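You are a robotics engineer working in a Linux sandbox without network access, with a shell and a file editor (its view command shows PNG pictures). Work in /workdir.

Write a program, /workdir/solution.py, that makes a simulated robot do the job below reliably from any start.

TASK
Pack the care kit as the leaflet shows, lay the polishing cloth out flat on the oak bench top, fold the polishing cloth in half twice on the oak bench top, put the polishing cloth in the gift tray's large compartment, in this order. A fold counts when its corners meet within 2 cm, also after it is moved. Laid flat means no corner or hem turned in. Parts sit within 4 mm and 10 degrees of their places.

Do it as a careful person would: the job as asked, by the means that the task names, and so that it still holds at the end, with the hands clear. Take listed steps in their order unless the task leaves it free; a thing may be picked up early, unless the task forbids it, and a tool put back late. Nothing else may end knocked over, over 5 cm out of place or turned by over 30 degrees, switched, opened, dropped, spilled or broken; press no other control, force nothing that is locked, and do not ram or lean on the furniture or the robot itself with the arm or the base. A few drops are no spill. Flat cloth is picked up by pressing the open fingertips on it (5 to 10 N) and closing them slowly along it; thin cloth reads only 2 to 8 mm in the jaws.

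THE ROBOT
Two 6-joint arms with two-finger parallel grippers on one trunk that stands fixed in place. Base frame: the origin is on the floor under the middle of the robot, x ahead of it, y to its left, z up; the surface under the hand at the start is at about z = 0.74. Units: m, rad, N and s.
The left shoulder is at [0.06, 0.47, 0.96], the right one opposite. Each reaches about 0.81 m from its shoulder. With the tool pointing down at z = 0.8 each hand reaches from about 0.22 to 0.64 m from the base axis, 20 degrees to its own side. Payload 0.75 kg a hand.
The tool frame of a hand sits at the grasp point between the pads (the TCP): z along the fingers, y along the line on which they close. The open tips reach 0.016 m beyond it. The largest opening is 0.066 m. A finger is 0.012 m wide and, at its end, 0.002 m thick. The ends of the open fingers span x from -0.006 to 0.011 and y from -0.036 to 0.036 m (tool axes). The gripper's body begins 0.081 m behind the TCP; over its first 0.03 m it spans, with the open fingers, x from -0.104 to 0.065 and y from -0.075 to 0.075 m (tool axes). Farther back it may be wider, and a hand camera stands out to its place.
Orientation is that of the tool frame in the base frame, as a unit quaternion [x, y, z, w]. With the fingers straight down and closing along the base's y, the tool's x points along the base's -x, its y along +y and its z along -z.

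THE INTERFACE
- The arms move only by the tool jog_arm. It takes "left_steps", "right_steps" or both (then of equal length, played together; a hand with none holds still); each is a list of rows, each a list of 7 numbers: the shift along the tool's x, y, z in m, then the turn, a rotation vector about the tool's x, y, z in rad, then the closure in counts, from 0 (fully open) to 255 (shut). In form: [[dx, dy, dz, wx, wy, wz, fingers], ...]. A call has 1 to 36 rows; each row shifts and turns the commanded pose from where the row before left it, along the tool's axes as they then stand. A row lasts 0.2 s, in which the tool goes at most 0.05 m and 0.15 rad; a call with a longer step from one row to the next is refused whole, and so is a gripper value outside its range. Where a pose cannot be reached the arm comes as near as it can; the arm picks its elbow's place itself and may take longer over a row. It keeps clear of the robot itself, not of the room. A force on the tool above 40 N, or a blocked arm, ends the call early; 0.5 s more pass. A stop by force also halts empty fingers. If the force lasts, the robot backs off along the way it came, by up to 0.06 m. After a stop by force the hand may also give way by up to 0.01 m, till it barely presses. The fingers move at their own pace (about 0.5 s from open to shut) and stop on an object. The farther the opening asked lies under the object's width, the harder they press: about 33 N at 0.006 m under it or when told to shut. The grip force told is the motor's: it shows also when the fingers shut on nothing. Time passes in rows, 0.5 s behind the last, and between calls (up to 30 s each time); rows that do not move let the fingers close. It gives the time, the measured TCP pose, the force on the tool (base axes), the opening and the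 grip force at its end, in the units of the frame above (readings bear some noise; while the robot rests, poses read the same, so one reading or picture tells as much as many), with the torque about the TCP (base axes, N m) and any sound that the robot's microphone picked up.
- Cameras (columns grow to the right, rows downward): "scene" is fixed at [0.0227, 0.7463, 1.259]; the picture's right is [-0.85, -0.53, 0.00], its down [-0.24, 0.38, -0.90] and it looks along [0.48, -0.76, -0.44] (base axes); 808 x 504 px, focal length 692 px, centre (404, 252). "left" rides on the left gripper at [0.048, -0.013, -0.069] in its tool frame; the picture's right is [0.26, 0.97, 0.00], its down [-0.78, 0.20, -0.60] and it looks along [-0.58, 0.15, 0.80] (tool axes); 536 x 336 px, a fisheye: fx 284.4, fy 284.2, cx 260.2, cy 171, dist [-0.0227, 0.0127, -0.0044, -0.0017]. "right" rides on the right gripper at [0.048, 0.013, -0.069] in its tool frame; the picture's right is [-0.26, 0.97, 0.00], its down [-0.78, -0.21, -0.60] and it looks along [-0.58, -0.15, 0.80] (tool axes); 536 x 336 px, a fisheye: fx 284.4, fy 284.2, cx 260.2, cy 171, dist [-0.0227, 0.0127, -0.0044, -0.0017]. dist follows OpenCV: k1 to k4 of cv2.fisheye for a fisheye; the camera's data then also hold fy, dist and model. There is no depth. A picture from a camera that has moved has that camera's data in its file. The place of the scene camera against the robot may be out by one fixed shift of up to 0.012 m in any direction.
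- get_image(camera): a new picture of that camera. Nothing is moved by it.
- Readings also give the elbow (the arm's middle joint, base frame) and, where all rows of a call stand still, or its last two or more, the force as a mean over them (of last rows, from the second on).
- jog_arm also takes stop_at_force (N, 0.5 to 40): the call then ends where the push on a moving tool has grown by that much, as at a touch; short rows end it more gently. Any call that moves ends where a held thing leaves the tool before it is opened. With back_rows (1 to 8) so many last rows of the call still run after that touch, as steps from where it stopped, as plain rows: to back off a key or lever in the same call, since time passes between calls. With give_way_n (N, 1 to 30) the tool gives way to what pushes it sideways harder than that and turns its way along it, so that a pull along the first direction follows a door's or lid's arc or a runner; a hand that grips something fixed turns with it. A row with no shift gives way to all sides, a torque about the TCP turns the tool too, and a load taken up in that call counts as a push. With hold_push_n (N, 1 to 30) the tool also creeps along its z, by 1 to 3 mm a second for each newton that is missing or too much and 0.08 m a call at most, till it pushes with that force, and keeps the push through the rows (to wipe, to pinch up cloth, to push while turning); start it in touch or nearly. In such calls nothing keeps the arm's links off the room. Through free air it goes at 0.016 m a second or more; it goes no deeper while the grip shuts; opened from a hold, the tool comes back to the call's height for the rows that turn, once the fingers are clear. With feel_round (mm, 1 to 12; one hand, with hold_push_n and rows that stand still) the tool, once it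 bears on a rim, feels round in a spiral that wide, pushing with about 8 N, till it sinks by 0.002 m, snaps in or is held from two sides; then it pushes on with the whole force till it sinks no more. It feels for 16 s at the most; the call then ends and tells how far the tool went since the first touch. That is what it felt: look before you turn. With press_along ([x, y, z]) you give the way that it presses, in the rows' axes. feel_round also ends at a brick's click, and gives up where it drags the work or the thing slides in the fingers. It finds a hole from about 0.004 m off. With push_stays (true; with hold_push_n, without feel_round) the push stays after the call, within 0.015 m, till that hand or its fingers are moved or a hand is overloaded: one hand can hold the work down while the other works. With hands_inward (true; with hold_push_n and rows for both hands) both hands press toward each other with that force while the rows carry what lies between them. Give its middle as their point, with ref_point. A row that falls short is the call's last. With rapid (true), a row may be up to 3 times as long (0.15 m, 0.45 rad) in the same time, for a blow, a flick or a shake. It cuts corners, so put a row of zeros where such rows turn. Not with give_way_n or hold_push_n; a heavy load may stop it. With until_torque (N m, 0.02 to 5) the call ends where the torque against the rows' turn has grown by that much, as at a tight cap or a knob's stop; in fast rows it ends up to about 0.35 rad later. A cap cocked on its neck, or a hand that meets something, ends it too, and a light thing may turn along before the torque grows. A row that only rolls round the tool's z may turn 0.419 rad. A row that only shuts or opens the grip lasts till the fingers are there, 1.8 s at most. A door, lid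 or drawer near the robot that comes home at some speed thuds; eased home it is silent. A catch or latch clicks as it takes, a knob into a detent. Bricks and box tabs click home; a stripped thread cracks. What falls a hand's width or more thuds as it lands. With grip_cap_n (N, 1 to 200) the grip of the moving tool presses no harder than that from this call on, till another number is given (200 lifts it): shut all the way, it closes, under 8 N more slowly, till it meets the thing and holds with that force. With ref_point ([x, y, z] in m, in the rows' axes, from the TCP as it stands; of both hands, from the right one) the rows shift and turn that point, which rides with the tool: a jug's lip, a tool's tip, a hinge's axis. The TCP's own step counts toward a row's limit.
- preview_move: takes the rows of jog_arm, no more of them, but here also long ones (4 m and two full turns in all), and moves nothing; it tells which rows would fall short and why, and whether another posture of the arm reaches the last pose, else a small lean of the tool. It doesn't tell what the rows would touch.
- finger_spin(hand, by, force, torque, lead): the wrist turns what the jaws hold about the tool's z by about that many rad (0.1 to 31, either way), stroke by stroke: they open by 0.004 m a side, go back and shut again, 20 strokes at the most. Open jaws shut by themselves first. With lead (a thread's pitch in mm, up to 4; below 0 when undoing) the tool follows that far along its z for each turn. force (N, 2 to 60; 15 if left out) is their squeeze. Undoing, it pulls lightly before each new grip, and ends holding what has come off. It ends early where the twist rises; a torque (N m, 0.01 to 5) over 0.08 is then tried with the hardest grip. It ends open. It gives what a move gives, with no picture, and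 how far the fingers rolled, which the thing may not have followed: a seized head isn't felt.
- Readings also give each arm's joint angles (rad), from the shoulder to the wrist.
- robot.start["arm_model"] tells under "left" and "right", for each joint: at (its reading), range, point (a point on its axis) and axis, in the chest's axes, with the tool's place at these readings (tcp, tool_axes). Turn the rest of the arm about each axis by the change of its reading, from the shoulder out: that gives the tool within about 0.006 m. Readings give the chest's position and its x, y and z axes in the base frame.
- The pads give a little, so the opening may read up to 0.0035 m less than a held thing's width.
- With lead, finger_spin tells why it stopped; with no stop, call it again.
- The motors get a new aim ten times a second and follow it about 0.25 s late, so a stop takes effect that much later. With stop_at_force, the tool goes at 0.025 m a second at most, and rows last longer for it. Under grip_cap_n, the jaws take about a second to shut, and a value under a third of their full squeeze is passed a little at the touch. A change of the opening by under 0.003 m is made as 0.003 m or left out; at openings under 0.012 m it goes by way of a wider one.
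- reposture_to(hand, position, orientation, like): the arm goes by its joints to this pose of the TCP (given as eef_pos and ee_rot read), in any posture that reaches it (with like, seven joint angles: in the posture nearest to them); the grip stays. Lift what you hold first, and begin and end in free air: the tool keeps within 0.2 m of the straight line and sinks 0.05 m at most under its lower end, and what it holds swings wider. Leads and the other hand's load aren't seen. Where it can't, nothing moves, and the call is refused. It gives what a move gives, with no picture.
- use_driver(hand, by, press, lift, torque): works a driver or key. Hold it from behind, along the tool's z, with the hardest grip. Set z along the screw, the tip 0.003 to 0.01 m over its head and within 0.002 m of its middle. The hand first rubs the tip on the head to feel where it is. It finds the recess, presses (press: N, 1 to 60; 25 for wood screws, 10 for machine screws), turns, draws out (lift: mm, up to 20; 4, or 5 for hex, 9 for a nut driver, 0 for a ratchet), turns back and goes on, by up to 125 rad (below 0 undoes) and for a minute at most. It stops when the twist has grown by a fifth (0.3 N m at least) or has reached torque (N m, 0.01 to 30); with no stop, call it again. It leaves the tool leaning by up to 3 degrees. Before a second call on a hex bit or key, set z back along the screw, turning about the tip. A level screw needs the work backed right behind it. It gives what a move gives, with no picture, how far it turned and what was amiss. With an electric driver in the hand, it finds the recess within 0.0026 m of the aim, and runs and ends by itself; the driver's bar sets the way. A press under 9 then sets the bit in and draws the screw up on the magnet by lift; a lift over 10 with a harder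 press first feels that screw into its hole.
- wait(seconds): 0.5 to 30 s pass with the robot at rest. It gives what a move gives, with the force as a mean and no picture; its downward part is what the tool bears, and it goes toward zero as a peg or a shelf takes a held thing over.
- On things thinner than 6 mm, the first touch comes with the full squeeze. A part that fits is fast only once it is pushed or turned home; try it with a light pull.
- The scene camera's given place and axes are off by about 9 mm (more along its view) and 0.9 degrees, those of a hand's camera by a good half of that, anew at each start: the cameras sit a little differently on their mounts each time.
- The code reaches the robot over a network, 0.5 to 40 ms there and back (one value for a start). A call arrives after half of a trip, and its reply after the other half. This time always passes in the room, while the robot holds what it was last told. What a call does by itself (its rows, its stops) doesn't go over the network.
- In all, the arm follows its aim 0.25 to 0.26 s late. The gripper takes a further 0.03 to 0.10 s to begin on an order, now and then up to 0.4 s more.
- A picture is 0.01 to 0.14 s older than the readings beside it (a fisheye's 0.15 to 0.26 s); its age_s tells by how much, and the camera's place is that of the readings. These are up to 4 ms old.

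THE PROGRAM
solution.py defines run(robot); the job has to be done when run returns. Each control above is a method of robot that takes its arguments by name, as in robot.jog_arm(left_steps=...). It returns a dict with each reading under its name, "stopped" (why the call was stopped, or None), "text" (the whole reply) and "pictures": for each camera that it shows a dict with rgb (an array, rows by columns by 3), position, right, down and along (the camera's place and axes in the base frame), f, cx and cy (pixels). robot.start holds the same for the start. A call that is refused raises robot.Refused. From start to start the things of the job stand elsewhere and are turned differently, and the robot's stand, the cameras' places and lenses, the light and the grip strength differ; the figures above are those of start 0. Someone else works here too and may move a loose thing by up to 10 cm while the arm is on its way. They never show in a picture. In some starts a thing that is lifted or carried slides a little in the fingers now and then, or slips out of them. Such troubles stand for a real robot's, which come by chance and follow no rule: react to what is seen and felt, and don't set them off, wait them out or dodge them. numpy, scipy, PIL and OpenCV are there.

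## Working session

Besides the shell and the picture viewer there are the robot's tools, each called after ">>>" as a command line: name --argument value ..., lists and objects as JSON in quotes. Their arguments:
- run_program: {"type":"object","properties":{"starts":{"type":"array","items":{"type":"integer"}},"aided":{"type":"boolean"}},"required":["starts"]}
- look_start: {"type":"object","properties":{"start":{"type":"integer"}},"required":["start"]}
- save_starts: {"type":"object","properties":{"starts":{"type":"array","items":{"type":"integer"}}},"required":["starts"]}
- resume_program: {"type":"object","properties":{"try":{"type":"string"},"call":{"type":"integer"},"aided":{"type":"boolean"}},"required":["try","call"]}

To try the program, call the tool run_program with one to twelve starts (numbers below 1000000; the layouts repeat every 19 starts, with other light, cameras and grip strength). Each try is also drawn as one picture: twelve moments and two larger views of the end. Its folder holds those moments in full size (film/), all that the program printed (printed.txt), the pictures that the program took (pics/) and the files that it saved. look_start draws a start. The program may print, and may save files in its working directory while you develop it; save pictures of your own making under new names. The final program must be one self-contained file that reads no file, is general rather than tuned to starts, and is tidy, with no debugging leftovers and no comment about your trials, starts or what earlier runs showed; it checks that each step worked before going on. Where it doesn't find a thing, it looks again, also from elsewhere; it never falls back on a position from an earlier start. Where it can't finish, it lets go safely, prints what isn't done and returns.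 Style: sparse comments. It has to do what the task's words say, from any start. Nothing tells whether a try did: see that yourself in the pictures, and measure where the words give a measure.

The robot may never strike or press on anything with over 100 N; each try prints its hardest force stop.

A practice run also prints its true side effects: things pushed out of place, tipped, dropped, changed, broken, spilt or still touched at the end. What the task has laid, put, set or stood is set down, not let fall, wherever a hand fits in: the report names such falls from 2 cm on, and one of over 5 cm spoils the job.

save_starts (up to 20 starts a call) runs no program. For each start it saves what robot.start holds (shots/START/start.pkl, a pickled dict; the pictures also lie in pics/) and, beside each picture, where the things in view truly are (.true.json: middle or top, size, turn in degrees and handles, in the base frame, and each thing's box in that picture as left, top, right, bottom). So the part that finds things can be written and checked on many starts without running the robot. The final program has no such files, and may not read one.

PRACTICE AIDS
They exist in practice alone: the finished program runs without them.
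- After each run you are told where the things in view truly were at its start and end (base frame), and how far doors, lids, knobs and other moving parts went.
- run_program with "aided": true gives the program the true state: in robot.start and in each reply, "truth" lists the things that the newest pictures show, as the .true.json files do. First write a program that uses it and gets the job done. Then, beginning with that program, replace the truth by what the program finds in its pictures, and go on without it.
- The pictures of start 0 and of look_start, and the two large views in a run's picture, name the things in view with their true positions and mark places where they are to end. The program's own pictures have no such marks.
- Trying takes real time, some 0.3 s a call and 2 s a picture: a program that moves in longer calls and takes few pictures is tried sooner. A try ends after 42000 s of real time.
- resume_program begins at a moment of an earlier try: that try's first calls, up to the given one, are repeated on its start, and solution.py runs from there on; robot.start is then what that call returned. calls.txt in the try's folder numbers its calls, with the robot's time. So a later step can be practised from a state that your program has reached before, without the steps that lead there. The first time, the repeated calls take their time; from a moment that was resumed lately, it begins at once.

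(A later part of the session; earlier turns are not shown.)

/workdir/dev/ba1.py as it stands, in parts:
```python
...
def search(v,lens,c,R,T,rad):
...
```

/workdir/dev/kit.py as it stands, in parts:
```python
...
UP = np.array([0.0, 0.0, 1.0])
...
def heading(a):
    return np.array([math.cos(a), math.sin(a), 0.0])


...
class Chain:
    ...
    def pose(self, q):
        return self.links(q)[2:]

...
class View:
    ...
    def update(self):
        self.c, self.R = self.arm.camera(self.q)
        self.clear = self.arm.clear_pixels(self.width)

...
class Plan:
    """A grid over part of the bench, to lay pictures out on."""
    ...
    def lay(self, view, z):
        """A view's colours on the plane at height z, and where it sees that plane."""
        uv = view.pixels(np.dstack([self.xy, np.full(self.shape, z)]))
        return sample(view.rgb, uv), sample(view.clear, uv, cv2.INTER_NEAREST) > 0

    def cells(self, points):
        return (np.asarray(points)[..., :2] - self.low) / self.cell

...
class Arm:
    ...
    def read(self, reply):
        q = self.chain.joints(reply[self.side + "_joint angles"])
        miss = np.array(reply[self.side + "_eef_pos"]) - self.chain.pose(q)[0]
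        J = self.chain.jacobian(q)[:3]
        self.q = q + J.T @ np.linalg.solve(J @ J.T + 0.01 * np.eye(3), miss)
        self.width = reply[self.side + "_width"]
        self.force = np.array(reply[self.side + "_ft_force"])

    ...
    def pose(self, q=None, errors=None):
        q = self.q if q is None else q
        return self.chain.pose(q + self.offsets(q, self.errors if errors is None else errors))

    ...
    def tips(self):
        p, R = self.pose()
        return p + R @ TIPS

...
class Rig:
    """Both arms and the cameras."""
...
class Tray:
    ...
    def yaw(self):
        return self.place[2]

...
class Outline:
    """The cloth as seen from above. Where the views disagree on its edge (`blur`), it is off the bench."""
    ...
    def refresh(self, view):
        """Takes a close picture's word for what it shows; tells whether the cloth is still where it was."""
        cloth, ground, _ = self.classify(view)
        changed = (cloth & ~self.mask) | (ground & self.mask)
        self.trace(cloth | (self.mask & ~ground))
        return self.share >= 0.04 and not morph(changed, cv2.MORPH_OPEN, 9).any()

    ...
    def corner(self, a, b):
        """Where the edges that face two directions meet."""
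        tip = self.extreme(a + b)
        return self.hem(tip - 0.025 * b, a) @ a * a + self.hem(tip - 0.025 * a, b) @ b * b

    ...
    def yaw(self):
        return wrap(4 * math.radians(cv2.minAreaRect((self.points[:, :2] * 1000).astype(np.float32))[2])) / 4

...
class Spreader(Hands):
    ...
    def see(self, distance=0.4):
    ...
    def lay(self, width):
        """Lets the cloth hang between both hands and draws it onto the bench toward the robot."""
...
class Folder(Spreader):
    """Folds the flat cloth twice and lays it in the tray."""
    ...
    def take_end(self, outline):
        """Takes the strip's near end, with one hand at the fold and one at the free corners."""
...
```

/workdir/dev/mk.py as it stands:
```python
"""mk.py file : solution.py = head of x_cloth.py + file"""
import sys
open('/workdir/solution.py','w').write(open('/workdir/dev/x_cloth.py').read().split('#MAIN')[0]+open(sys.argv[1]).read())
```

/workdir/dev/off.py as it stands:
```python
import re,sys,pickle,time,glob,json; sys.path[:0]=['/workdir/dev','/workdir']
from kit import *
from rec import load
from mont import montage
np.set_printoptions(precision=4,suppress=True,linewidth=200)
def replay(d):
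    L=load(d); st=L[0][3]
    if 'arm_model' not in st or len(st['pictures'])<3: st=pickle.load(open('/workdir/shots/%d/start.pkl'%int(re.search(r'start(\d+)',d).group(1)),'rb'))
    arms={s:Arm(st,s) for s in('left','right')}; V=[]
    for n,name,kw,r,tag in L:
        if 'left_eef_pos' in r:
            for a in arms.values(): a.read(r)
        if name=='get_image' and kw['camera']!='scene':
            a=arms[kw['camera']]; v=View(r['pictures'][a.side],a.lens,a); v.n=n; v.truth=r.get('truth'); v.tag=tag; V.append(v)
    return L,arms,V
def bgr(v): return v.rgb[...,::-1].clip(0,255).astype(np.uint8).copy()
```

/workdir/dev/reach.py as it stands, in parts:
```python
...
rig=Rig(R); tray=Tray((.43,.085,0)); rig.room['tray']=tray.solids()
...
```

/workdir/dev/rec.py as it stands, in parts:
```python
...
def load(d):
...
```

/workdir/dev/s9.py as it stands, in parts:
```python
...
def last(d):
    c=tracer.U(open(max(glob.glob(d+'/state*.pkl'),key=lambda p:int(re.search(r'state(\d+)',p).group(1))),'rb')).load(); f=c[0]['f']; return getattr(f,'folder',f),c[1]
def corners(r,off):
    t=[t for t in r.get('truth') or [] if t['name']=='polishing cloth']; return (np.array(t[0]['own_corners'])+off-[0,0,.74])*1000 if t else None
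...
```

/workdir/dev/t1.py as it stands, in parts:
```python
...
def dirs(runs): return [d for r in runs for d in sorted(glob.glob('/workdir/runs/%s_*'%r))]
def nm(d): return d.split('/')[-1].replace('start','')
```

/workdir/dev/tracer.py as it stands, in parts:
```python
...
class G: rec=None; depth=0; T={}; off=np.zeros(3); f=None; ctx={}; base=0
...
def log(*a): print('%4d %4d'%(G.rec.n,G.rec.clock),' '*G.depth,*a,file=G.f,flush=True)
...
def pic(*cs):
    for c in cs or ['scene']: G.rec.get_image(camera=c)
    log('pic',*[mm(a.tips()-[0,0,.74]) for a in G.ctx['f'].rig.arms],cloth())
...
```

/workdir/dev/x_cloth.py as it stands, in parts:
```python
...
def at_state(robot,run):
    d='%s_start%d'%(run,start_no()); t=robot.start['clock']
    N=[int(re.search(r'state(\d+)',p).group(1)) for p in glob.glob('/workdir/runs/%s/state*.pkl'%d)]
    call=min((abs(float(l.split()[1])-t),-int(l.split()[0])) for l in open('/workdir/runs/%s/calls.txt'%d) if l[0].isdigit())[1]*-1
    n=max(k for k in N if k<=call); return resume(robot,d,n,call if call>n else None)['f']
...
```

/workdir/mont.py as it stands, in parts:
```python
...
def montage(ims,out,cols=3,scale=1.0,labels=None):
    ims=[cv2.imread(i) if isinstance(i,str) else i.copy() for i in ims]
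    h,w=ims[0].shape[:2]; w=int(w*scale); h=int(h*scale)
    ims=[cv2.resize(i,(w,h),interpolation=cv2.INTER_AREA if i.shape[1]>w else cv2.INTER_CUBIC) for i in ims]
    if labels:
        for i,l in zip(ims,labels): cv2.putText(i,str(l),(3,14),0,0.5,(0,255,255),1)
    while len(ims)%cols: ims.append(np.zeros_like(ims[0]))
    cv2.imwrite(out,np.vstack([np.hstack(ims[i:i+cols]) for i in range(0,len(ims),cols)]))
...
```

```bash
cd /workdir/runs; sed -n '/spread@/,/CHECK/p' 150_start122/log.txt | grep -v "size\|shift@" | sed 's/  */ /g' | cut -c1-150 | head -32; echo; awk '$1>=400 && $1<=470' 150_start124/log.txt | sed 's/  */ /g' | cut -c1-150; grep -h " F2 \| PAT " 150_start{119,123,128,129}/log.txt
```

```text
 377 664 spread@241 share 0.94 c[402, -189] short 15 w14.1/65.5 [[545,-323,1],[531,-55,2],[253,-62,6],[267,-332,4]] 0.99
 388 708 take_midline@377 w2.2/3.0 [[526,-329,1],[510,-55,2],[270,-67,7],[292,-338,4]] 0.86
 389 708 pinched
 393 720 release [307, -74, 16] [526, -74, 11] [[561,-170,1],[285,-190,1],[279,-199,4],[553,-191,4]] 0.50
 395 723 first_fold@377 w24.4/24.4 [[561,-170,1],[284,-191,1],[278,-201,5],[549,-192,4]] 0.53
 404 742 see@395 share 0.49 c[420, -132] short 77 w24.4/65.9 [[561,-170,1],[284,-191,1],[278,-201,5],[549,-192,4]] 0.53
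 404 742 F1 [[12, 22, -3], [6, 10, -4]]
 409 751 turn@404 w24.4/65.9 [[612,-209,1],[335,-221,1],[328,-231,5],[601,-231,4]] 0.53
 415 759 see@409 share 0.49 c[470, -168] short 79 w24.4/65.9 [[612,-209,1],[335,-221,1],[328,-231,5],[601,-231,4]] 0.53
 421 773 take_fold@416 left w3.7/65.9 [[612,-209,1],[337,-227,1],[326,-233,4],[600,-231,4]] 0.51
 428 789 take_corners@423 w2.2/2.2 [[600,-214,1],[332,-224,9],[328,-234,20],[585,-237,4]] 0.47
 428 789 take_end@415 w2.2/2.2 [[600,-214,1],[332,-224,9],[328,-234,20],[585,-237,4]] 0.47
 438 804 release [427, -100, 18] [404, -178, 16] [[422,-194,1],[407,-201,27],[423,-203,26],[401,-210,5]] 0.25
 440 807 second_fold@404 w18.1/18.1 [[422,-193,1],[417,-206,16],[436,-210,1],[402,-209,4]] 0.28
 447 821 see@440 share 0.27 c[386, -129] short 120 w18.1/65.9 [[422,-193,1],[417,-206,16],[436,-210,1],[402,-209,4]] 0.28
 447 821 F2 [[14, -17, 0], [-20, -16, 3], [-5, -13, 15]] 34 34
 447 821 CHECK [152, 166] 0.27 
 658 1234 spread@447 share 0.94 c[403, -191] short 12 w14.1/65.9 [[249,-55,6],[264,-318,22],[530,-320,13],[526,-52,4]] 0.99
 669 1266 take_midline@658 w1.9/2.6 [[269,-57,5],[290,-322,21],[516,-319,12],[510,-51,4]] 0.85
 670 1266 pinched
 674 1278 release [301, -76, 15] [529, -73, 10] [[270,-196,10],[535,-188,21],[538,-188,1],[264,-192,1]] 0.49
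 676 1281 first_fold@658 w24.8/25.2 [[272,-197,10],[536,-187,21],[539,-189,1],[266,-192,1]] 0.50
 685 1300 see@676 share 0.48 c[415, -128] short 77 w24.8/65.9 [[272,-197,10],[536,-187,21],[539,-189,1],[266,-192,1]] 0.50
 685 1300 F1 [[6, -5, 9], [-3, 2, 20]]
 690 1309 turn@685 w24.8/65.9 [[330,-228,10],[596,-226,21],[599,-227,1],[324,-222,1]] 0.51
 696 1317 see@690 share 0.47 c[475, -165] short 76 w24.8/65.9 [[330,-228,10],[596,-226,21],[599,-227,1],[324,-222,1]] 0.51
 702 1331 take_fold@697 left w2.6/65.9 [[330,-232,10],[596,-226,21],[599,-227,1],[326,-228,1]] 0.50
 709 1348 take_corners@704 w2.6/3.0 [[336,-236,24],[588,-225,22],[593,-228,1],[325,-232,8]] 0.48
 709 1348 take_end@696 w2.6/3.0 [[336,-236,24],[588,-225,22],[593,-228,1],[325,-232,8]] 0.48
 719 1362 release [433, -86, 17] [401, -171, 15] [[420,-195,23],[406,-203,16],[408,-204,1],[408,-200,27]] 0.24
 721 1365 second_fold@685 w18.1/18.5 [[443,-199,3],[405,-204,16],[406,-205,1],[423,-207,19]] 0.26
 728 1379 see@721 share 0.25 c[386, -128] short 108 w18.1/65.9 [[443,-199,3],[405,-204,16],[406,-205,1],[423,-207,19]] 0.26

 400 686 see@392 share 0.95 c[400, -196] short 13 w14.1/65.9 [[554,-325,1],[534,-54,2],[256,-63,5],[274,-337,5]] 1.00
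 400 686 spread@253 share 0.95 c[400, -196] short 13 w14.1/65.9 [[554,-325,1],[534,-54,2],[256,-63,5],[274,-337,5]] 1.00
 411 722 take_midline@400 w2.1/2.1 [[532,-323,1],[493,-54,1],[271,-71,5],[301,-344,5]] 0.83
 412 722 pinched
 416 734 release [300, -75, 13] [525, -74, 10] [[558,-175,1],[278,-188,1],[273,-193,6],[549,-191,6]] 0.49
 418 742 first_fold@400 w25.0/25.0 [[558,-179,1],[279,-188,1],[274,-193,5],[550,-193,6]] 0.52
 425 757 see@418 share 0.50 c[412, -132] short 77 w25.0/65.9 [[558,-179,1],[279,-188,1],[274,-193,5],[550,-193,6]] 0.52
 425 757 F1 [[8, 14, -5], [5, 5, -4]]
 425 757 size [148, 287] 0.50 
 430 767 turn@425 w25.0/65.9 [[620,-219,1],[340,-222,1],[335,-227,5],[611,-233,6]] 0.52
 436 775 see@430 share 0.50 c[473, -171] short 75 w25.0/65.9 [[620,-219,1],[340,-222,1],[335,-227,5],[611,-233,6]] 0.52
 436 775 shift@425 share 0.50 c[473, -171] short 75 w25.0/65.9 [[620,-219,1],[340,-222,1],[335,-227,5],[611,-233,6]] 0.52
 442 789 take_fold@437 left w2.3/65.9 [[616,-219,1],[339,-228,1],[328,-225,6],[606,-232,6]] 0.50
 450 808 near right trunk -6
 451 810 take_corners@444 w2.3/20.2 [[598,-222,1],[319,-214,1],[308,-211,5],[585,-236,6]] 0.46
 451 810 near right trunk -6
 457 820 near right trunk -16
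 458 821 take_corners@451 w2.3/20.4 [[586,-228,1],[308,-208,1],[296,-205,7],[571,-241,6]] 0.46
 458 821 near right trunk -16
 464 832 near right trunk -27
 465 832 stopped an arm has not got to its goal
 465 832 take_corners@458 RAISED Stopped('an arm has not got to its goal')
 465 832 take_end@436 RAISED Stopped('an arm has not got to its goal')
 465 832 second_fold@425 RAISED Stopped('an arm has not got to its goal')
 469 843 recover@465 w29.8/19.9 [[580,-234,1],[307,-187,1],[294,-185,8],[564,-246,6]] 0.46
 466  806   F2 [[5, 14, 1], [-1, 5, 2], [1, 2, 20]] 15 23
 471  815   PAT [[5, 6, 0], [-3, 4, 2], [2, 1, 11]] 8 12
 423  757   F2 [[7, 9, 2], [-3, 4, 13], [-3, 2, 18]] 12 20
 428  767   PAT [[8, 8, 3], [-6, -1, 8], [-3, -2, 11]] 17 17
 432  744   F2 [[-2, 7, 5], [8, 14, 13], [4, 11, 15]] 16 21
 437  754   PAT [[-1, 7, 3], [6, 11, 7], [13, 17, 7]] 21 23
 445  763   F2 [[2, 6, 1], [8, 12, 2], [0, 4, 15]] 14 17
 450  772   PAT [[2, 6, 1], [7, 6, 2], [0, 2, 7]] 9 9
```

```bash
cd /workdir/dev; cat ev.py | head -30; sed -n '443,453p' ../runs/150_start124/calls.txt | cut -c1-150; grep -h " F1 " ../runs/{117,127,150}_*/log.txt | sed 's/.*F1 //; s/ //g' | tr '\n' ' '
```

```text
"""ev.py cols scale RUN starts(a,b) 'pattern:offs[:which]' ... : pictures relative to the last picture before a log line"""
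from off import *
import re
ims=[];lab=[]
for k in sys.argv[4].split(','):
    d='/workdir/runs/%s_start%s'%(sys.argv[3],k); P=[(n,r['pictures']) for n,name,kw,r,tag in load(d) if name=='get_image']
    for spec in sys.argv[5:]:
        pat,offs,*w=spec.split(':'); N=[int(l.split()[0]) for l in open(d+'/log.txt') if re.search(pat,l)]
        if not N: continue
        i=max(i for i,(n,_) in enumerate(P) if n<=N[int(w[0]) if w else -1])
        for o in map(int,offs.split(',')):
            n,ps=P[min(i+o,len(P)-1)]
            for c,p in ps.items():
                im=p['rgb'][...,::-1]; im=cv2.resize(im[60:250,430:733],(536,336)) if c=='scene' else im
                ims.append((255*(im/255)**.75).astype(np.uint8)); lab.append('%s:%d'%(k,n))
montage(ims,'/workdir/tmp/m.png',int(sys.argv[1]),float(sys.argv[2]),lab)
443 791.8 s jog_arm
444 792.8 s jog_arm
445 798.3 s jog_arm
446 798.3 s get_image
447 800.7 s jog_arm
448 804.0 s jog_arm
449 806.9 s jog_arm
450 808.4 s jog_arm
451 810.0 s jog_arm
452 811.1 s jog_arm
453 811.1 s get_image
[[1,-1,-5],[-6,3,-1]] [[3,9,-3],[-4,5,-3]] [[-5,-3,-9],[-7,0,-2]] [[-4,-3,-4],[-9,3,-8]] [[-4,-4,-11],[-9,4,-4]] [[3,0,-5],[-3,5,-1]] [[-6,-6,-4],[-13,3,-6]] [[4,-9,-11],[-15,1,-13]] [[3,10,-7],[5,16,-7]] [[1,-4,-7],[-7,2,-7]] [[0,3,-5],[0,5,-2]] [[1,-4,-7],[-6,3,-8]] [[1,-4,-2],[-7,6,-1]] [[-4,-2,-6],[-8,1,-4]] [[3,-2,-7],[-8,3,-2]] [[-4,-4,-8],[-8,3,-8]] [[1,-5,-3],[-8,5,-12]] [[-5,-4,-11],[2,18,-2]] [[-2,3,-3],[-5,5,-2]] [[-8,-7,-7],[-10,5,-1]] [[1,-3,-10],[-7,3,-3]] [[-4,-5,-3],[-6,4,-3]] [[-2,-2,-3],[-9,3,-1]] [[-4,-5,-8],[-10,5,-3]] [[2,-3,-8],[-5,1,-6]] [[0,-4,-12],[-6,5,-2]] [[1,1,-4],[-3,3,-3]] [[12,22,-3],[6,10,-4]] [[6,-5,9],[-3,2,20]] [[-8,-9,-3],[-11,3,-3]] [[8,14,-5],[5,5,-4]] [[5,5,-5],[4,4,-3]] [[16,-15,5],[15,-11,0]] [[-3,-1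,-7],[-6,6,-1]] [[-2,-1,-6],[-4,6,-7]] [[0,0,-4],[-7,2,-3]] [[1,-5,-9],[-6,7,-4]] [[-1,-3,-4],[-5,4,-5]] 
```

```bash
cd /workdir/dev; python3 ev.py 3 .9 150 124,125 'take_corners@:0,1:0' 'take_corners@:0:-2' 2>&1 | tail -1; python3 ev.py 3 .9 150 124 'take_corners@:0,1:0' 'take_corners@:0:3'; cp ../tmp/m.png ../tmp/m1.png;  python3 ev.py 3 .9 150 125,122,118 'take_corners@:0:0';  python3 -c "
import cv2,numpy as np
cv2.imwrite('/workdir/tmp/m.png',np.vstack([cv2.imread('/workdir/tmp/m1.png'),cv2.imread('/workdir/tmp/m.png')]))"
```

```text
IndexError: list index out of range
```

View /workdir/tmp/m.png

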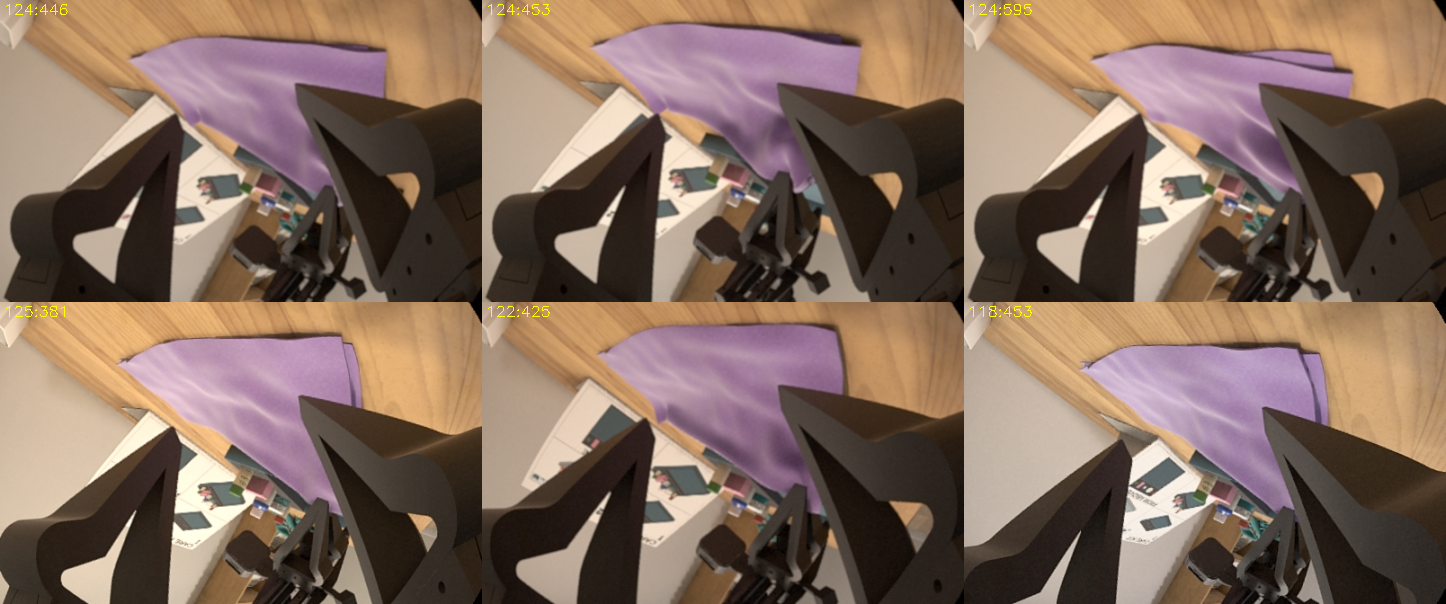

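```bash
cd /workdir/dev; grep -n "def finger_pose" -A6 ../src/*.py; grep -n "def tip_pose" -A4 ../src/*.py; cat > n3.py <<'EOF'
from off import *
import t1
from s9 import last,corners
print('left tips rel. bottom corner | corner xy | lower finger at clamp rel. corner, force z | width')
for d in t1.dirs(sys.argv[1:]):
    lines=[l for l in open(d+'/log.txt').read().split('\n') if 'take_corners@' in l]
    if not lines: continue
    f,off=last(d); L=load(d); A={a.side:a for a in f.rig.arms}
    for l in lines:
        n1,n0=int(l.split()[0]),int(re.search(r'@(\d+)',l).group(1)); S=[x for x in L if n0<x[0]<=n1]
        i=[k for k,x in enumerate(S) if x[1]=='get_image'][0]; c=corners(S[i][3],off); c=c[np.argsort(c[:,0])[:2]]; c=c[np.argmin(c[:,2])]*[1,1,0]
        if len(S)<i+4: continue
        for a in A.values(): a.read(S[i+2][3])
        R=A['right'].pose()[1]; lf=(A['right'].tips()-R[:,1]*np.sign(R[2,1])*.025-[0,0,.74])*1000
        print(t1.nm(d),((A['left'].tips()-[0,0,.74])*1000-c).round().astype(int),c[:2].round().astype(int),(lf-c).round().astype(int),'%.0f'%(S[i+2][3]['right_ft_force'][2]-S[i+1][3]['right_ft_force'][2]),'%.1f'%(1000*S[i+3][3]['right_width']),S[i+3][3]['stopped'] or '')
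EOF
python3 n3.py 150 127
```

```text
../src/c_arm.py:37:def finger_pose(xy, height, R, opening):
../src/c_arm.py-38-    """The pose of a leaning tool with the lower of its fingertips at a height over a place."""
../src/c_arm.py-39-    return tip_pose(xy, height, R)[0] + R[:, 1] * np.sign(R[2, 1]) * opening / 2, R
../src/c_arm.py-40-
../src/c_arm.py-41-
../src/c_arm.py-42-class Arm:
../src/c_arm.py-43-    """One arm and its camera. `errors` holds joint offsets, joint sag, and the camera's shift and turn."""
../src/c_arm.py:32:def tip_pose(xy, height, R):
../src/c_arm.py-33-    """The tool's pose with its fingertips at a height over a place on the bench."""
../src/c_arm.py-34-    return at(xy, BENCH_Z + height + 0.005 * abs(R[2, 0])) - R @ TIPS, R
../src/c_arm.py-35-
../src/c_arm.py-36-
left tips rel. bottom corner | corner xy | lower finger at clamp rel. corner, force z | width
150_118 [ 17 111  55] [ 333 -229] [16 29 13] -16 2.5 
150_119 [ 21 109  52] [ 332 -232] [19 26 11] -17 2.6 
150_120 [ 24 109  55] [ 329 -227] [15 18 12] -16 2.7 
150_121 [ 24 107  56] [ 332 -231] [24 30 10] -19 2.5 
150_122 [24 93 52] [ 333 -220] [18 22 12] -17 2.2 
150_122 [ 38 104  54] [ 323 -227] [27 29 10] -17 3.0 
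150_123 [ 16 107  56] [ 334 -226] [19 33 12] -16 2.4 
150_124 [ 33 101  56] [ 335 -228] [ 7 29 12] -17 0.0 
150_124 [49 87 56] [ 319 -214] [15 25 12] -18 0.0 
150_124 [66 76 56] [ 302 -203] [15 21 10] -23 0.0 
150_124 [31 96 54] [ 332 -224] [ 9 26 12] -18 0.0 
150_124 [48 90 54] [ 315 -218] [12 25 11] -20 0.0 
150_124 [66 74 55] [ 295 -203] [14 20  9] -25 44.9 
150_124 [49 75 55] [ 322 -201] [21  7 11] -17 7.1 
150_124 [33 88 51] [ 322 -219] [18 18 12] -18 2.5 
150_125 [ 18 107  55] [ 333 -228] [18 23 12] -17 2.5 
150_126 [ 28 110  54] [ 327 -231] [25 27 12] -17 2.4 
150_127 [ 22 108  54] [ 334 -232] [19 26 11] -20 2.7 
150_128 [ 27 106  57] [ 328 -224] [25 31 13] -16 2.5 
150_129 [ 26 109  57] [ 327 -230] [19 21  9] -19 2.5 
127_1 [ 22 106  55] [ 328 -225] [19 22 13] -15 2.4 
127_10 [ 18 109  56] [ 339 -241] [16 34 12] -17 2.6 
127_14 [ 24 110  54] [ 330 -232] [24 28 13] -17 2.7 
127_17 [ 16 110  56] [ 333 -230] [20 28 12] -17 2.5 
127_18 [ 18 106  56] [ 333 -229] [19 23 12] -17 2.5 
127_2 [ 8 94 55] [ 347 -218] [ 5 16 12] -16 2.3 
127_3 [ 18 104  53] [ 339 -235] [19 35  9] -20 2.3 
127_4 [ 19 108  55] [ 333 -233] [21 27 13] -16 2.5 
127_7 [ 20 108  55] [ 330 -232] [18 26 11] -20 2.5 
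127_8 [ 19 106  54] [ 334 -230] [20 27 12] -19 2.5 
127_9 [ 24 109  53] [ 331 -230] [21 26 13] -17 2.5 
```

```bash
cd /workdir/dev; grep -n "def pic" -A8 tracer.py; cat > x_w.py <<'EOF'
_mv=Rig.move
def mv(s,paths,*a,**k):
    if G.rec.tag=='take_corners' and k.get('still')==1 and s.right in paths:
        P=paths[s.right]
        for part in (P[:2],P[2:]): _mv(s,{s.right:part},*a,**k); pic('right','left')
    else: _mv(s,paths,*a,**k)
Rig.move=mv
_g=Rig.grip
def grip(s,arms,*a,**k):
    if G.rec.tag=='take_corners': pic('right','left')
    _g(s,arms,*a,**k)
Rig.grip=grip
_tc=Folder.take_corners
def tc(s,*a): _tc(s,*a); pic('right','left'); raise SystemError
Folder.take_corners=tc
@guarded
def run(robot):
    f=at_state(robot,'150'); f.take_end(f.see(.25))
EOF
python3 mk.py x_w.py
```

```text
90:def pic(*cs):
91-    for c in cs or ['scene']: G.rec.get_image(camera=c)
92-    log('pic',*[mm(a.tips()-[0,0,.74]) for a in G.ctx['f'].rig.arms],cloth())
93-def stepwise(rig,*cs):
94-    mv=rig.move
95-    def move(paths,*a,**k):
96-        for i in range(len(next(iter(paths.values())))):
97-            mv({x:p[i:i+1] for x,p in paths.items()},*a,**k); pic(*cs)
98-    rig.move=move
```

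>>> resume_program --try "150_start124" --call 430 --aided true

```text
start 124: the program ran to its end; ended at 811 s after 30 calls; force stops 0; side effects: care basket was pushed out of place; care cloth is still touched; picture: runs/151_start124/film.png
truly, at the start (base frame, m): silver dip jar middle [0.447, 0.243, 0.772], turned -78.0 degrees; gem wash bottle middle [0.627, 0.261, 0.756], turned 88.0 degrees; rouge stick middle [0.301, 0.342, 0.75], turned 0.0 degrees; polish stick middle [0.315, 0.206, 0.77], turned 113.0 degrees; buffing block middle [0.326, 0.265, 0.771], turned -90.0 degrees; polishing cloth middle [0.592, -0.406, 0.759], its own corners [[0.633, -0.285, 0.781], [0.475, -0.374, 0.745], [0.54, -0.52, 0.745], [0.694, -0.422, 0.747]], 40% lying open; oak bench top top [0.645, 0.085, 0.74], turned -90.0 degrees; gift tray's large compartment top [0.396, 0.085, 0.745], turned -90.0 degrees; care goods board middle [0.44, 0.265, 0.744], turned -90.0 degrees; gift tray middle [0.43, 0.085, 0.753], turned -90.0 degrees; care kit leaflet middle [0.75, 0.059, 0.873], turned -93.0 degrees; small basket middle [0.588, -0.406, 0.77], turned -66.0 degrees
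truly, at the end (base frame, m): silver dip jar middle [0.518, 0.13, 0.769], turned -103.0 degrees; gem wash bottle middle [0.518, 0.079, 0.783], turned -47.0 degrees; rouge stick middle [0.517, 0.178, 0.777], turned 152.0 degrees; polish stick middle [0.518, -0.003, 0.777], turned 155.0 degrees; buffing block middle [0.517, 0.037, 0.768], turned 90.0 degrees; polishing cloth middle [0.458, -0.162, 0.749], its own corners [[0.602, -0.22, 0.741], [0.322, -0.212, 0.741], [0.313, -0.219, 0.745], [0.589, -0.234, 0.746]], 47% lying open; oak bench top top [0.645, 0.085, 0.74], turned -90.0 degrees; gift tray's large compartment top [0.394, 0.087, 0.745], turned -90.0 degrees; gift tray middle [0.429, 0.087, 0.753], turned -90.0 degrees; care goods board middle [0.437, 0.266, 0.744], turned -90.0 degrees; care kit leaflet middle [0.75, 0.059, 0.873], turned -93.0 degrees
```

```bash
cd /workdir/dev; cut -c1-150 ../runs/151_start124/log.txt; python3 ev.py 4 .68 151 124 'EXC:-7,-5,-3,-1,-6,-4,-2,0'
```

```text
 436  775  see@430  share 0.50 c[473, -172] short 76  w25.0/65.9 [[620,-219,1],[340,-222,1],[335,-227,5],[611,-233,6]] 0.52
 442  789   take_fold@437 left  w2.1/65.9 [[616,-219,1],[338,-227,1],[328,-222,6],[605,-232,6]] 0.51
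 450  802    pic [369, -124, 54] [383, -163, 24] [[609,-217,1],[346,-204,1],[335,-196,5],[596,-230,6]] 0.44
 453  804    pic [369, -124, 54] [362, -207, 27] [[609,-217,1],[340,-220,1],[332,-228,2],[596,-230,6]] 0.47
 456  807    pic [369, -124, 54] [343, -202, 9] [[609,-217,1],[331,-216,1],[323,-223,3],[596,-230,6]] 0.47
 457  809      near right trunk -6
 458  810   take_corners@444   w2.1/19.5 [[602,-220,1],[322,-212,1],[313,-219,5],[589,-234,6]] 0.47
 460  810   pic [369, -124, 54] [324, -210, 32] [[602,-220,1],[322,-212,1],[313,-219,5],[589,-234,6]] 0.47
 460  810  take_end@436 RAISED SystemError()
 460  810  EXC SystemError() [('run', 79), ('take_end', 2368), ('tc', 75)]
```

View /workdir/tmp/m.png

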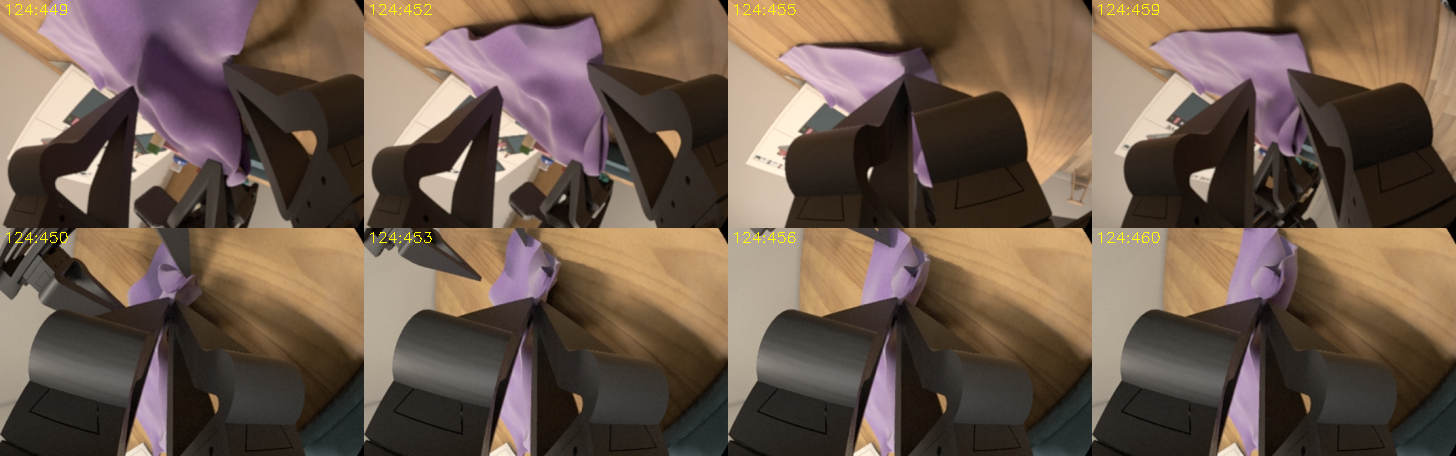

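```bash
cd /workdir/dev; cat > n4.py <<'EOF'
from off import *
import t1
from s9 import last,corners
ims=[];lab=[]
for r in sys.argv[1:]:
    d='/workdir/runs/%s_start%s'%tuple(r.split('_')); T=open(d+'/log.txt').read().split('\n')
    i=[i for i,l in enumerate(T) if 'take_fold@' in l and 'left' in l][0]; l=T[i]; s=[x for x in T[:i] if ' see@' in x][-1]
    f,off=last(d); L,arms,V=replay(d)
    for x in f.rig.arms: arms[x.side].errors=x.errors
    rng=lambda l:(int(re.search(r'@(\d+)',l).group(1)),int(l.split()[0])); n0,n1=rng(l); m0,m1=rng(s)
    vs=[v for v in V if m0<v.n<=m1]; lv=[v for v in V if n0<v.n<=n1][-1]; rv=[v for v in V if v.n>n1][0]
    for v in vs+[lv,rv]: v.update()
    o=Outline(vs); a,b=heading(o.yaw()),np.cross(heading(o.yaw()),UP); c0=o.corner(-a,-b); o.refresh(lv); c1=o.corner(-a,-b)
    A=arms['left']; A.read([x for x in L if x[0]==n1][0][3]); t=A.tips().copy(); A.read([x for x in L if x[0]==rv.n-1][0][3]); t2=A.tips()
    print(r,'yaw %.2f'%o.yaw(),*[(x[:2]*1000).round() for x in (c0,c1,t,t2)])
    for v in (vs[1],lv):
        pl=Plan((.29,-.19),(.43,-.05),.0005); col,seen=pl.lay(v,.742); im=np.ascontiguousarray(np.clip(col[...,::-1]*1.1,0,255).astype(np.uint8))
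        for p,k in ((c0,(255,0,0)),(c1,(0,255,0)),(t,(0,0,255))): cv2.circle(im,tuple(int(x) for x in pl.cells(p)),3,k,-1)
        ims.append(cv2.resize(im,(240,240))); lab.append(r)
montage(ims,'/workdir/tmp/m.png',6,1,lab)
EOF
python3 n4.py 150_124 150_122 150_126 150_125 150_118 150_123
```

```text
150_124 yaw 0.01 [330. -97.] [ 350. -103.] [ 368. -120.] [ 368. -127.]
150_122 yaw 0.01 [328. -98.] [ 338. -103.] [ 356. -120.] [ 357. -127.]
150_126 yaw 0.02 [334. -92.] [336. -95.] [ 353. -113.] [ 355. -121.]
150_125 yaw 0.01 [332. -91.] [334. -94.] [ 351. -113.] [ 351. -121.]
150_118 yaw 0.02 [334. -88.] [334. -92.] [ 349. -112.] [ 350. -118.]
150_123 yaw 0.01 [335. -94.] [335. -94.] [ 353. -110.] [ 350. -119.]
```

View /workdir/tmp/m.png

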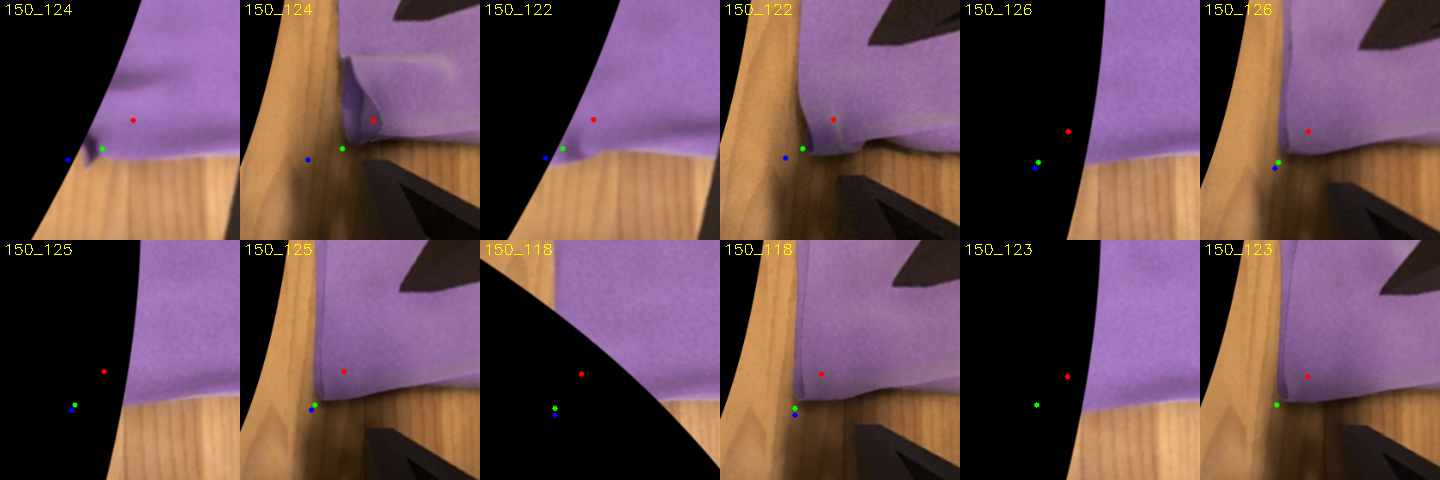

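```bash
cd /workdir/dev; sed -n 12,40p s9.py; python3 s9.py 150; cat ../src/d_rig.py | sed -n 1,164p
```

```text
    if not g('first_fold@'): continue
    f,off=last(d); i=lines.index(g('take_midline@')[0]); n1=int(lines[i].split()[0]); n0=int(re.search(r'see@(\d+)',[l for l in lines[:i] if 'see@' in l][-1]).group(1))
    L,arms,V=replay(d)
    for x in f.rig.arms: arms[x.side].errors=x.errors
    vs=[v for v in V if n0<v.n<n1]; [v.update() for v in vs]; o=Outline(vs[:-2]); ahead,out=f.axes(o); [o.refresh(v) for v in vs[-2:]]; T={}; C={}
    for k,name,kw,rep,tag in L:
        if n1-7<=k<=n1+6 and 'left_eef_pos' in rep:
            for x in f.rig.arms: x.read(rep)
            T[k-n1]=[x.tips()*1000 for x in f.rig.arms]; C[k-n1]=corners(rep,off)
    a=C[-5]; q=np.argsort(a[:,0]); n=sorted(q[:2],key=lambda i:-a[i,1]); fa=sorted(q[2:],key=lambda i:-a[i,1]); row=[]
    for j,way in enumerate((-out,out)):
        mid=500*(o.corner(ahead,way)+o.corner(-ahead,way)); A=lambda k:(C[k][fa[j]]+C[k][n[j]]-2*T[k][j])@ahead; Z=lambda k:C[k][n[j],2]-C[k][fa[j],2]
        row.append([(T[-4][j]-mid)@ahead,(T[-1][j]-T[-4][j])@ahead,(1000*o.hem(mid/1000,way)-T[-4][j])@way,A(0),A(1),Z(1),Z(2),C[6][n[j],1]-C[6][fa[j],1]])
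    print(d.split('/')[-1].replace('start','').ljust(8),*[' '.join('%3.0f'%v for v in x)+' |' for x in row])
per hand: miss at touch (own frame), drift in gather | asym at 2cm, 9cm (x, z), hanging, final


class Stopped(Trouble):
    """The robot ended a move early."""


class Rig:
    """Both arms and the cameras."""

    def __init__(self, robot):
        self.robot, self.clock = robot, robot.start["clock"]
        self.left, self.right = self.arms = Arm(robot.start, "left"), Arm(robot.start, "right")
        self.scene_lens = Lens(robot.start["pictures"]["scene"])
        self.room = {"bench": [Solid((0.7, 0, BENCH_Z - 0.1), np.eye(3), (0.6, 1.0, 0.1))],
                     "trunk": [Solid((0, 0, 0.7), np.eye(3), (0.178, 0.6, 0.135))]}

    def other(self, arm):
        return self.right if arm is self.left else self.left

    def look(self, arm=None):
        name = arm.side if arm else "scene"
        return View(self.robot.get_image(camera=name)["pictures"][name], arm.lens if arm else self.scene_lens, arm)

    def play(self, rows, trust=0.5, **options):
        """Runs jog rows; `trust` is how much of the miss at the end is put down to the commanded pose."""
        count = len(next(iter(rows.values())))
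        for i in range(0, count, 36):
            try:
                reply = self.robot.jog_arm(**{a.side + "_steps": r[i:i + 36] for a, r in rows.items()}, **options)
            except self.robot.Refused as refusal:
                reply = dict(self.robot.wait(seconds=0.5), stopped=str(refusal))
            self.clock = reply["clock"]
            for arm in self.arms:
                arm.read(reply)
            astray = i + 36 >= count and trust and any(arm.astray() for arm in rows)
            if reply["stopped"] or astray:
                for arm in rows:
                    arm.rest()
                raise Stopped(reply["stopped"] or "an arm has not got to its goal")
        for arm in rows:
            arm.command = arm.chain.pose(arm.goal + arm.lead + trust * (arm.q - arm.goal))

    def follow(self, tracks, speed=0.2, opening=None, still=0, **options):
        """Moves along tracks of joint angles, of one length for both arms, at a limited pace."""
        tracks = {a: np.vstack([a.goal] + list(t)) for a, t in tracks.items()}
        cost = 1e-6
        for arm, track in tracks.items():
            poses = [arm.chain.pose(q) for q in track]
            cost = np.maximum(cost, [max(norm(b[0] - a[0]) / min(0.2 * speed, 0.042), norm(rotvec(a[1].T @ b[1])) / 0.12)
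                                     for a, b in zip(poses, poses[1:])])
            cost = np.maximum(cost, np.abs(np.diff(track, axis=0)).max(1) / 0.14)
        clock = np.r_[0, np.cumsum(cost)]
        times = np.linspace(0, clock[-1], math.ceil(clock[-1]) + 1)[1:]
        if clock[-1] > 2 and speed > 0.05:
            times = np.r_[0.3 * times[0], times[:-1], clock[-1] - 0.3 * times[0], clock[-1]]
        rows = {}
        for arm, track in tracks.items():
            steps = np.column_stack([np.interp(times, clock, column) for column in track.T])
            width = arm.opening if opening is None else opening
            rows[arm] = [arm.row(q, width) for q in list(steps) + [steps[-1]] * still]
        self.play(rows, **options)

    def move(self, paths, speed=0.2, **options):
        """Moves tools in straight lines through lists of poses."""
        tracks = {arm: arm.track(poses) for arm, poses in paths.items()}
        if any(track is None for track in tracks.values()):
            raise Trouble("a pose is out of reach")
        self.follow(tracks, speed, **options)

    def home_in(self, arm, pose, point):
        """Comes down to a pose until a point of the tool reads true; friction then acts alike on the way on down."""
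        p, R = pose
        q, back = arm.solve(p, R), arm.solve(p + 0.008 * UP, R)
        if q is None or back is None:
            raise Trouble("a pose is out of reach")
        back += 0.004 * np.sign(back - q)
        for _ in range(4):
            self.play({arm: [arm.row(k, arm.opening) for k in (back, back, (back + q) / 2, q, q)]}, trust=0.6)
            place, facing = arm.pose()
            if norm((place + facing @ point - p - R @ point) * (1, 1, 0.25)) < 0.0011:
                return

    def push(self, arm, rows, force, **options):
        """Runs rows while the tool bears down with a force."""
        with contextlib.suppress(Stopped):
            self.play({arm: rows}, trust=0, hold_push_n=force, press_along=(-arm.aim()[1][2]).tolist(), **options)
            arm.goal = arm.q.copy()
            p, R = arm.chain.pose(arm.q + arm.lead)
            arm.command = p - 0.003 * UP, R

    def grip(self, arms, opening, rows=1, **options):
        steps = {a: [a.row(a.goal, w) for w in np.linspace(a.opening, opening, rows + 1)[1:]] for a in arms}
        self.play(steps, trust=0.0, **options)

    def gap(self, points, ignore=()):
        """The least distance from points to the known things in the room."""
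        return min(solid.gaps(points).min() for name, solids in self.room.items() if name not in ignore
                   for solid in solids)

    def hand_gap(self, pose, opening, ignore=(), touch=()):
        """The room round a hand at a pose; its fingers alone may touch the things named in `touch`."""
        p, R = pose
        return min(self.gap(p + finger_points(round(opening, 3)) @ R.T, (*ignore, *touch)),
                   self.gap(p + HAND_BODY @ R.T, ignore) - 0.003)

    def arm_gap(self, arm, q, opening=None):
        (p, R), opening = arm.pose(q), arm.opening if opening is None else opening
        points = np.vstack([finger_points(round(opening, 3)), HAND_BODY, arm.load])
        return min(self.gap(p + points @ R.T), self.gap(arm.balls(q)[3:12]) - 0.03)

    def apart(self, arm, q, other_q=None):
        other = self.other(arm)
        offsets = arm.balls(q)[:, None] - other.balls(other.goal if other_q is None else other_q)
        return float((np.linalg.norm(offsets, axis=-1) - BALL_RADII - BALL_RADII[:, None]).min())

    def route(self, arm, q, opening):
        """Joint angles by which the arm gets to q clear of the room and the other arm, or None."""
        def raised(q, z, pull):
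            p, R = arm.pose(q)
            p = at(p - pull * unit(at(p - arm.chain.shoulder, 0)), max(z, p[2]))
            lifted = arm.solve(p, arm.leaning(p, R))
            return q if lifted is None or np.abs(lifted - q).max() > 1.2 else lifted

        def clear(way):
            track = np.vstack([np.linspace(a, b, int(np.abs((b - a) * [1, 1, 1, 0.4, 0.4, 0.2]).max() / 0.04) + 2)[1:]
                               for a, b in zip(way, way[1:])])
            for k in track:
                p = arm.pose(k)[0]
                need = min([0.018] + [gap - 0.003 + 0.1 * max(0.0, norm(p - place) - 0.04) for place, gap in ends])
                if self.arm_gap(arm, k, opening) < need or self.apart(arm, k) < between:
                    return None
            return track
        ends = [(arm.pose(k)[0], self.arm_gap(arm, k, opening)) for k in (arm.goal, q)]
        between = min(0.015, self.apart(arm, arm.goal) - 0.003)
        for z, pull in ((0, 0), (0.84, 0), (0.87, 0), (0.9, 0), (0.93, 0), (0.96, 0.06), (0.87, 0.15), (1.05, 0.04), (1.05, 0.15)):
            track = clear([arm.goal, raised(arm.goal, z, pull), raised(q, z, pull), q] if z else [arm.goal, q])
            if track is not None:
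                return track
        return None

    def go(self, arm, q, opening=None, speed=0.2, alone=True, **options):
        """Takes an arm through free air to joint angles q; if it works alone, the other one makes way."""
        if q is None:
            raise Trouble("a pose is out of reach")
        widest = max(arm.opening, opening or 0.0, arm.width)
        track = self.route(arm, q, widest)
        if track is None and alone:
            self.park(self.other(arm))
            track = self.route(arm, q, widest)
        if track is None:
            raise Trouble(f"there is no free way for the {arm.side} arm")
        self.follow({arm: track}, speed, opening, **options)

    def park(self, arm):
        """Takes an arm out of the way; if the other one blocks it, that one goes first."""
        def withdraw(arm):
            q = arm.solve(arm.chain.shoulder + [0.27, -0.05 * arm.outward, 0.07], downward(0))
            if np.abs(q - arm.goal).max() > 0.1:
                self.go(arm, q, alone=False)
        try:
            withdraw(arm)
        except Trouble:
            withdraw(self.other(arm))
            withdraw(arm)Traceback (most recent call last):
  File "/workdir/dev/s9.py", line 24, in <module>
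    row.append([(T[-4][j]-mid)@ahead,(T[-1][j]-T[-4][j])@ahead,(1000*o.hem(mid/1000,way)-T[-4][j])@way,A(0),A(1),Z(1),Z(2),C[6][n[j],1]-C[6][fa[j],1]])
                                                                                                            ~^^^
  File "/workdir/dev/s9.py", line 23, in <lambda>
    mid=500*(o.corner(ahead,way)+o.corner(-ahead,way)); A=lambda k:(C[k][fa[j]]+C[k][n[j]]-2*T[k][j])@ahead; Z=lambda k:C[k][n[j],2]-C[k][fa[j],2]
                                                                    ~^^^
KeyError: 1
```

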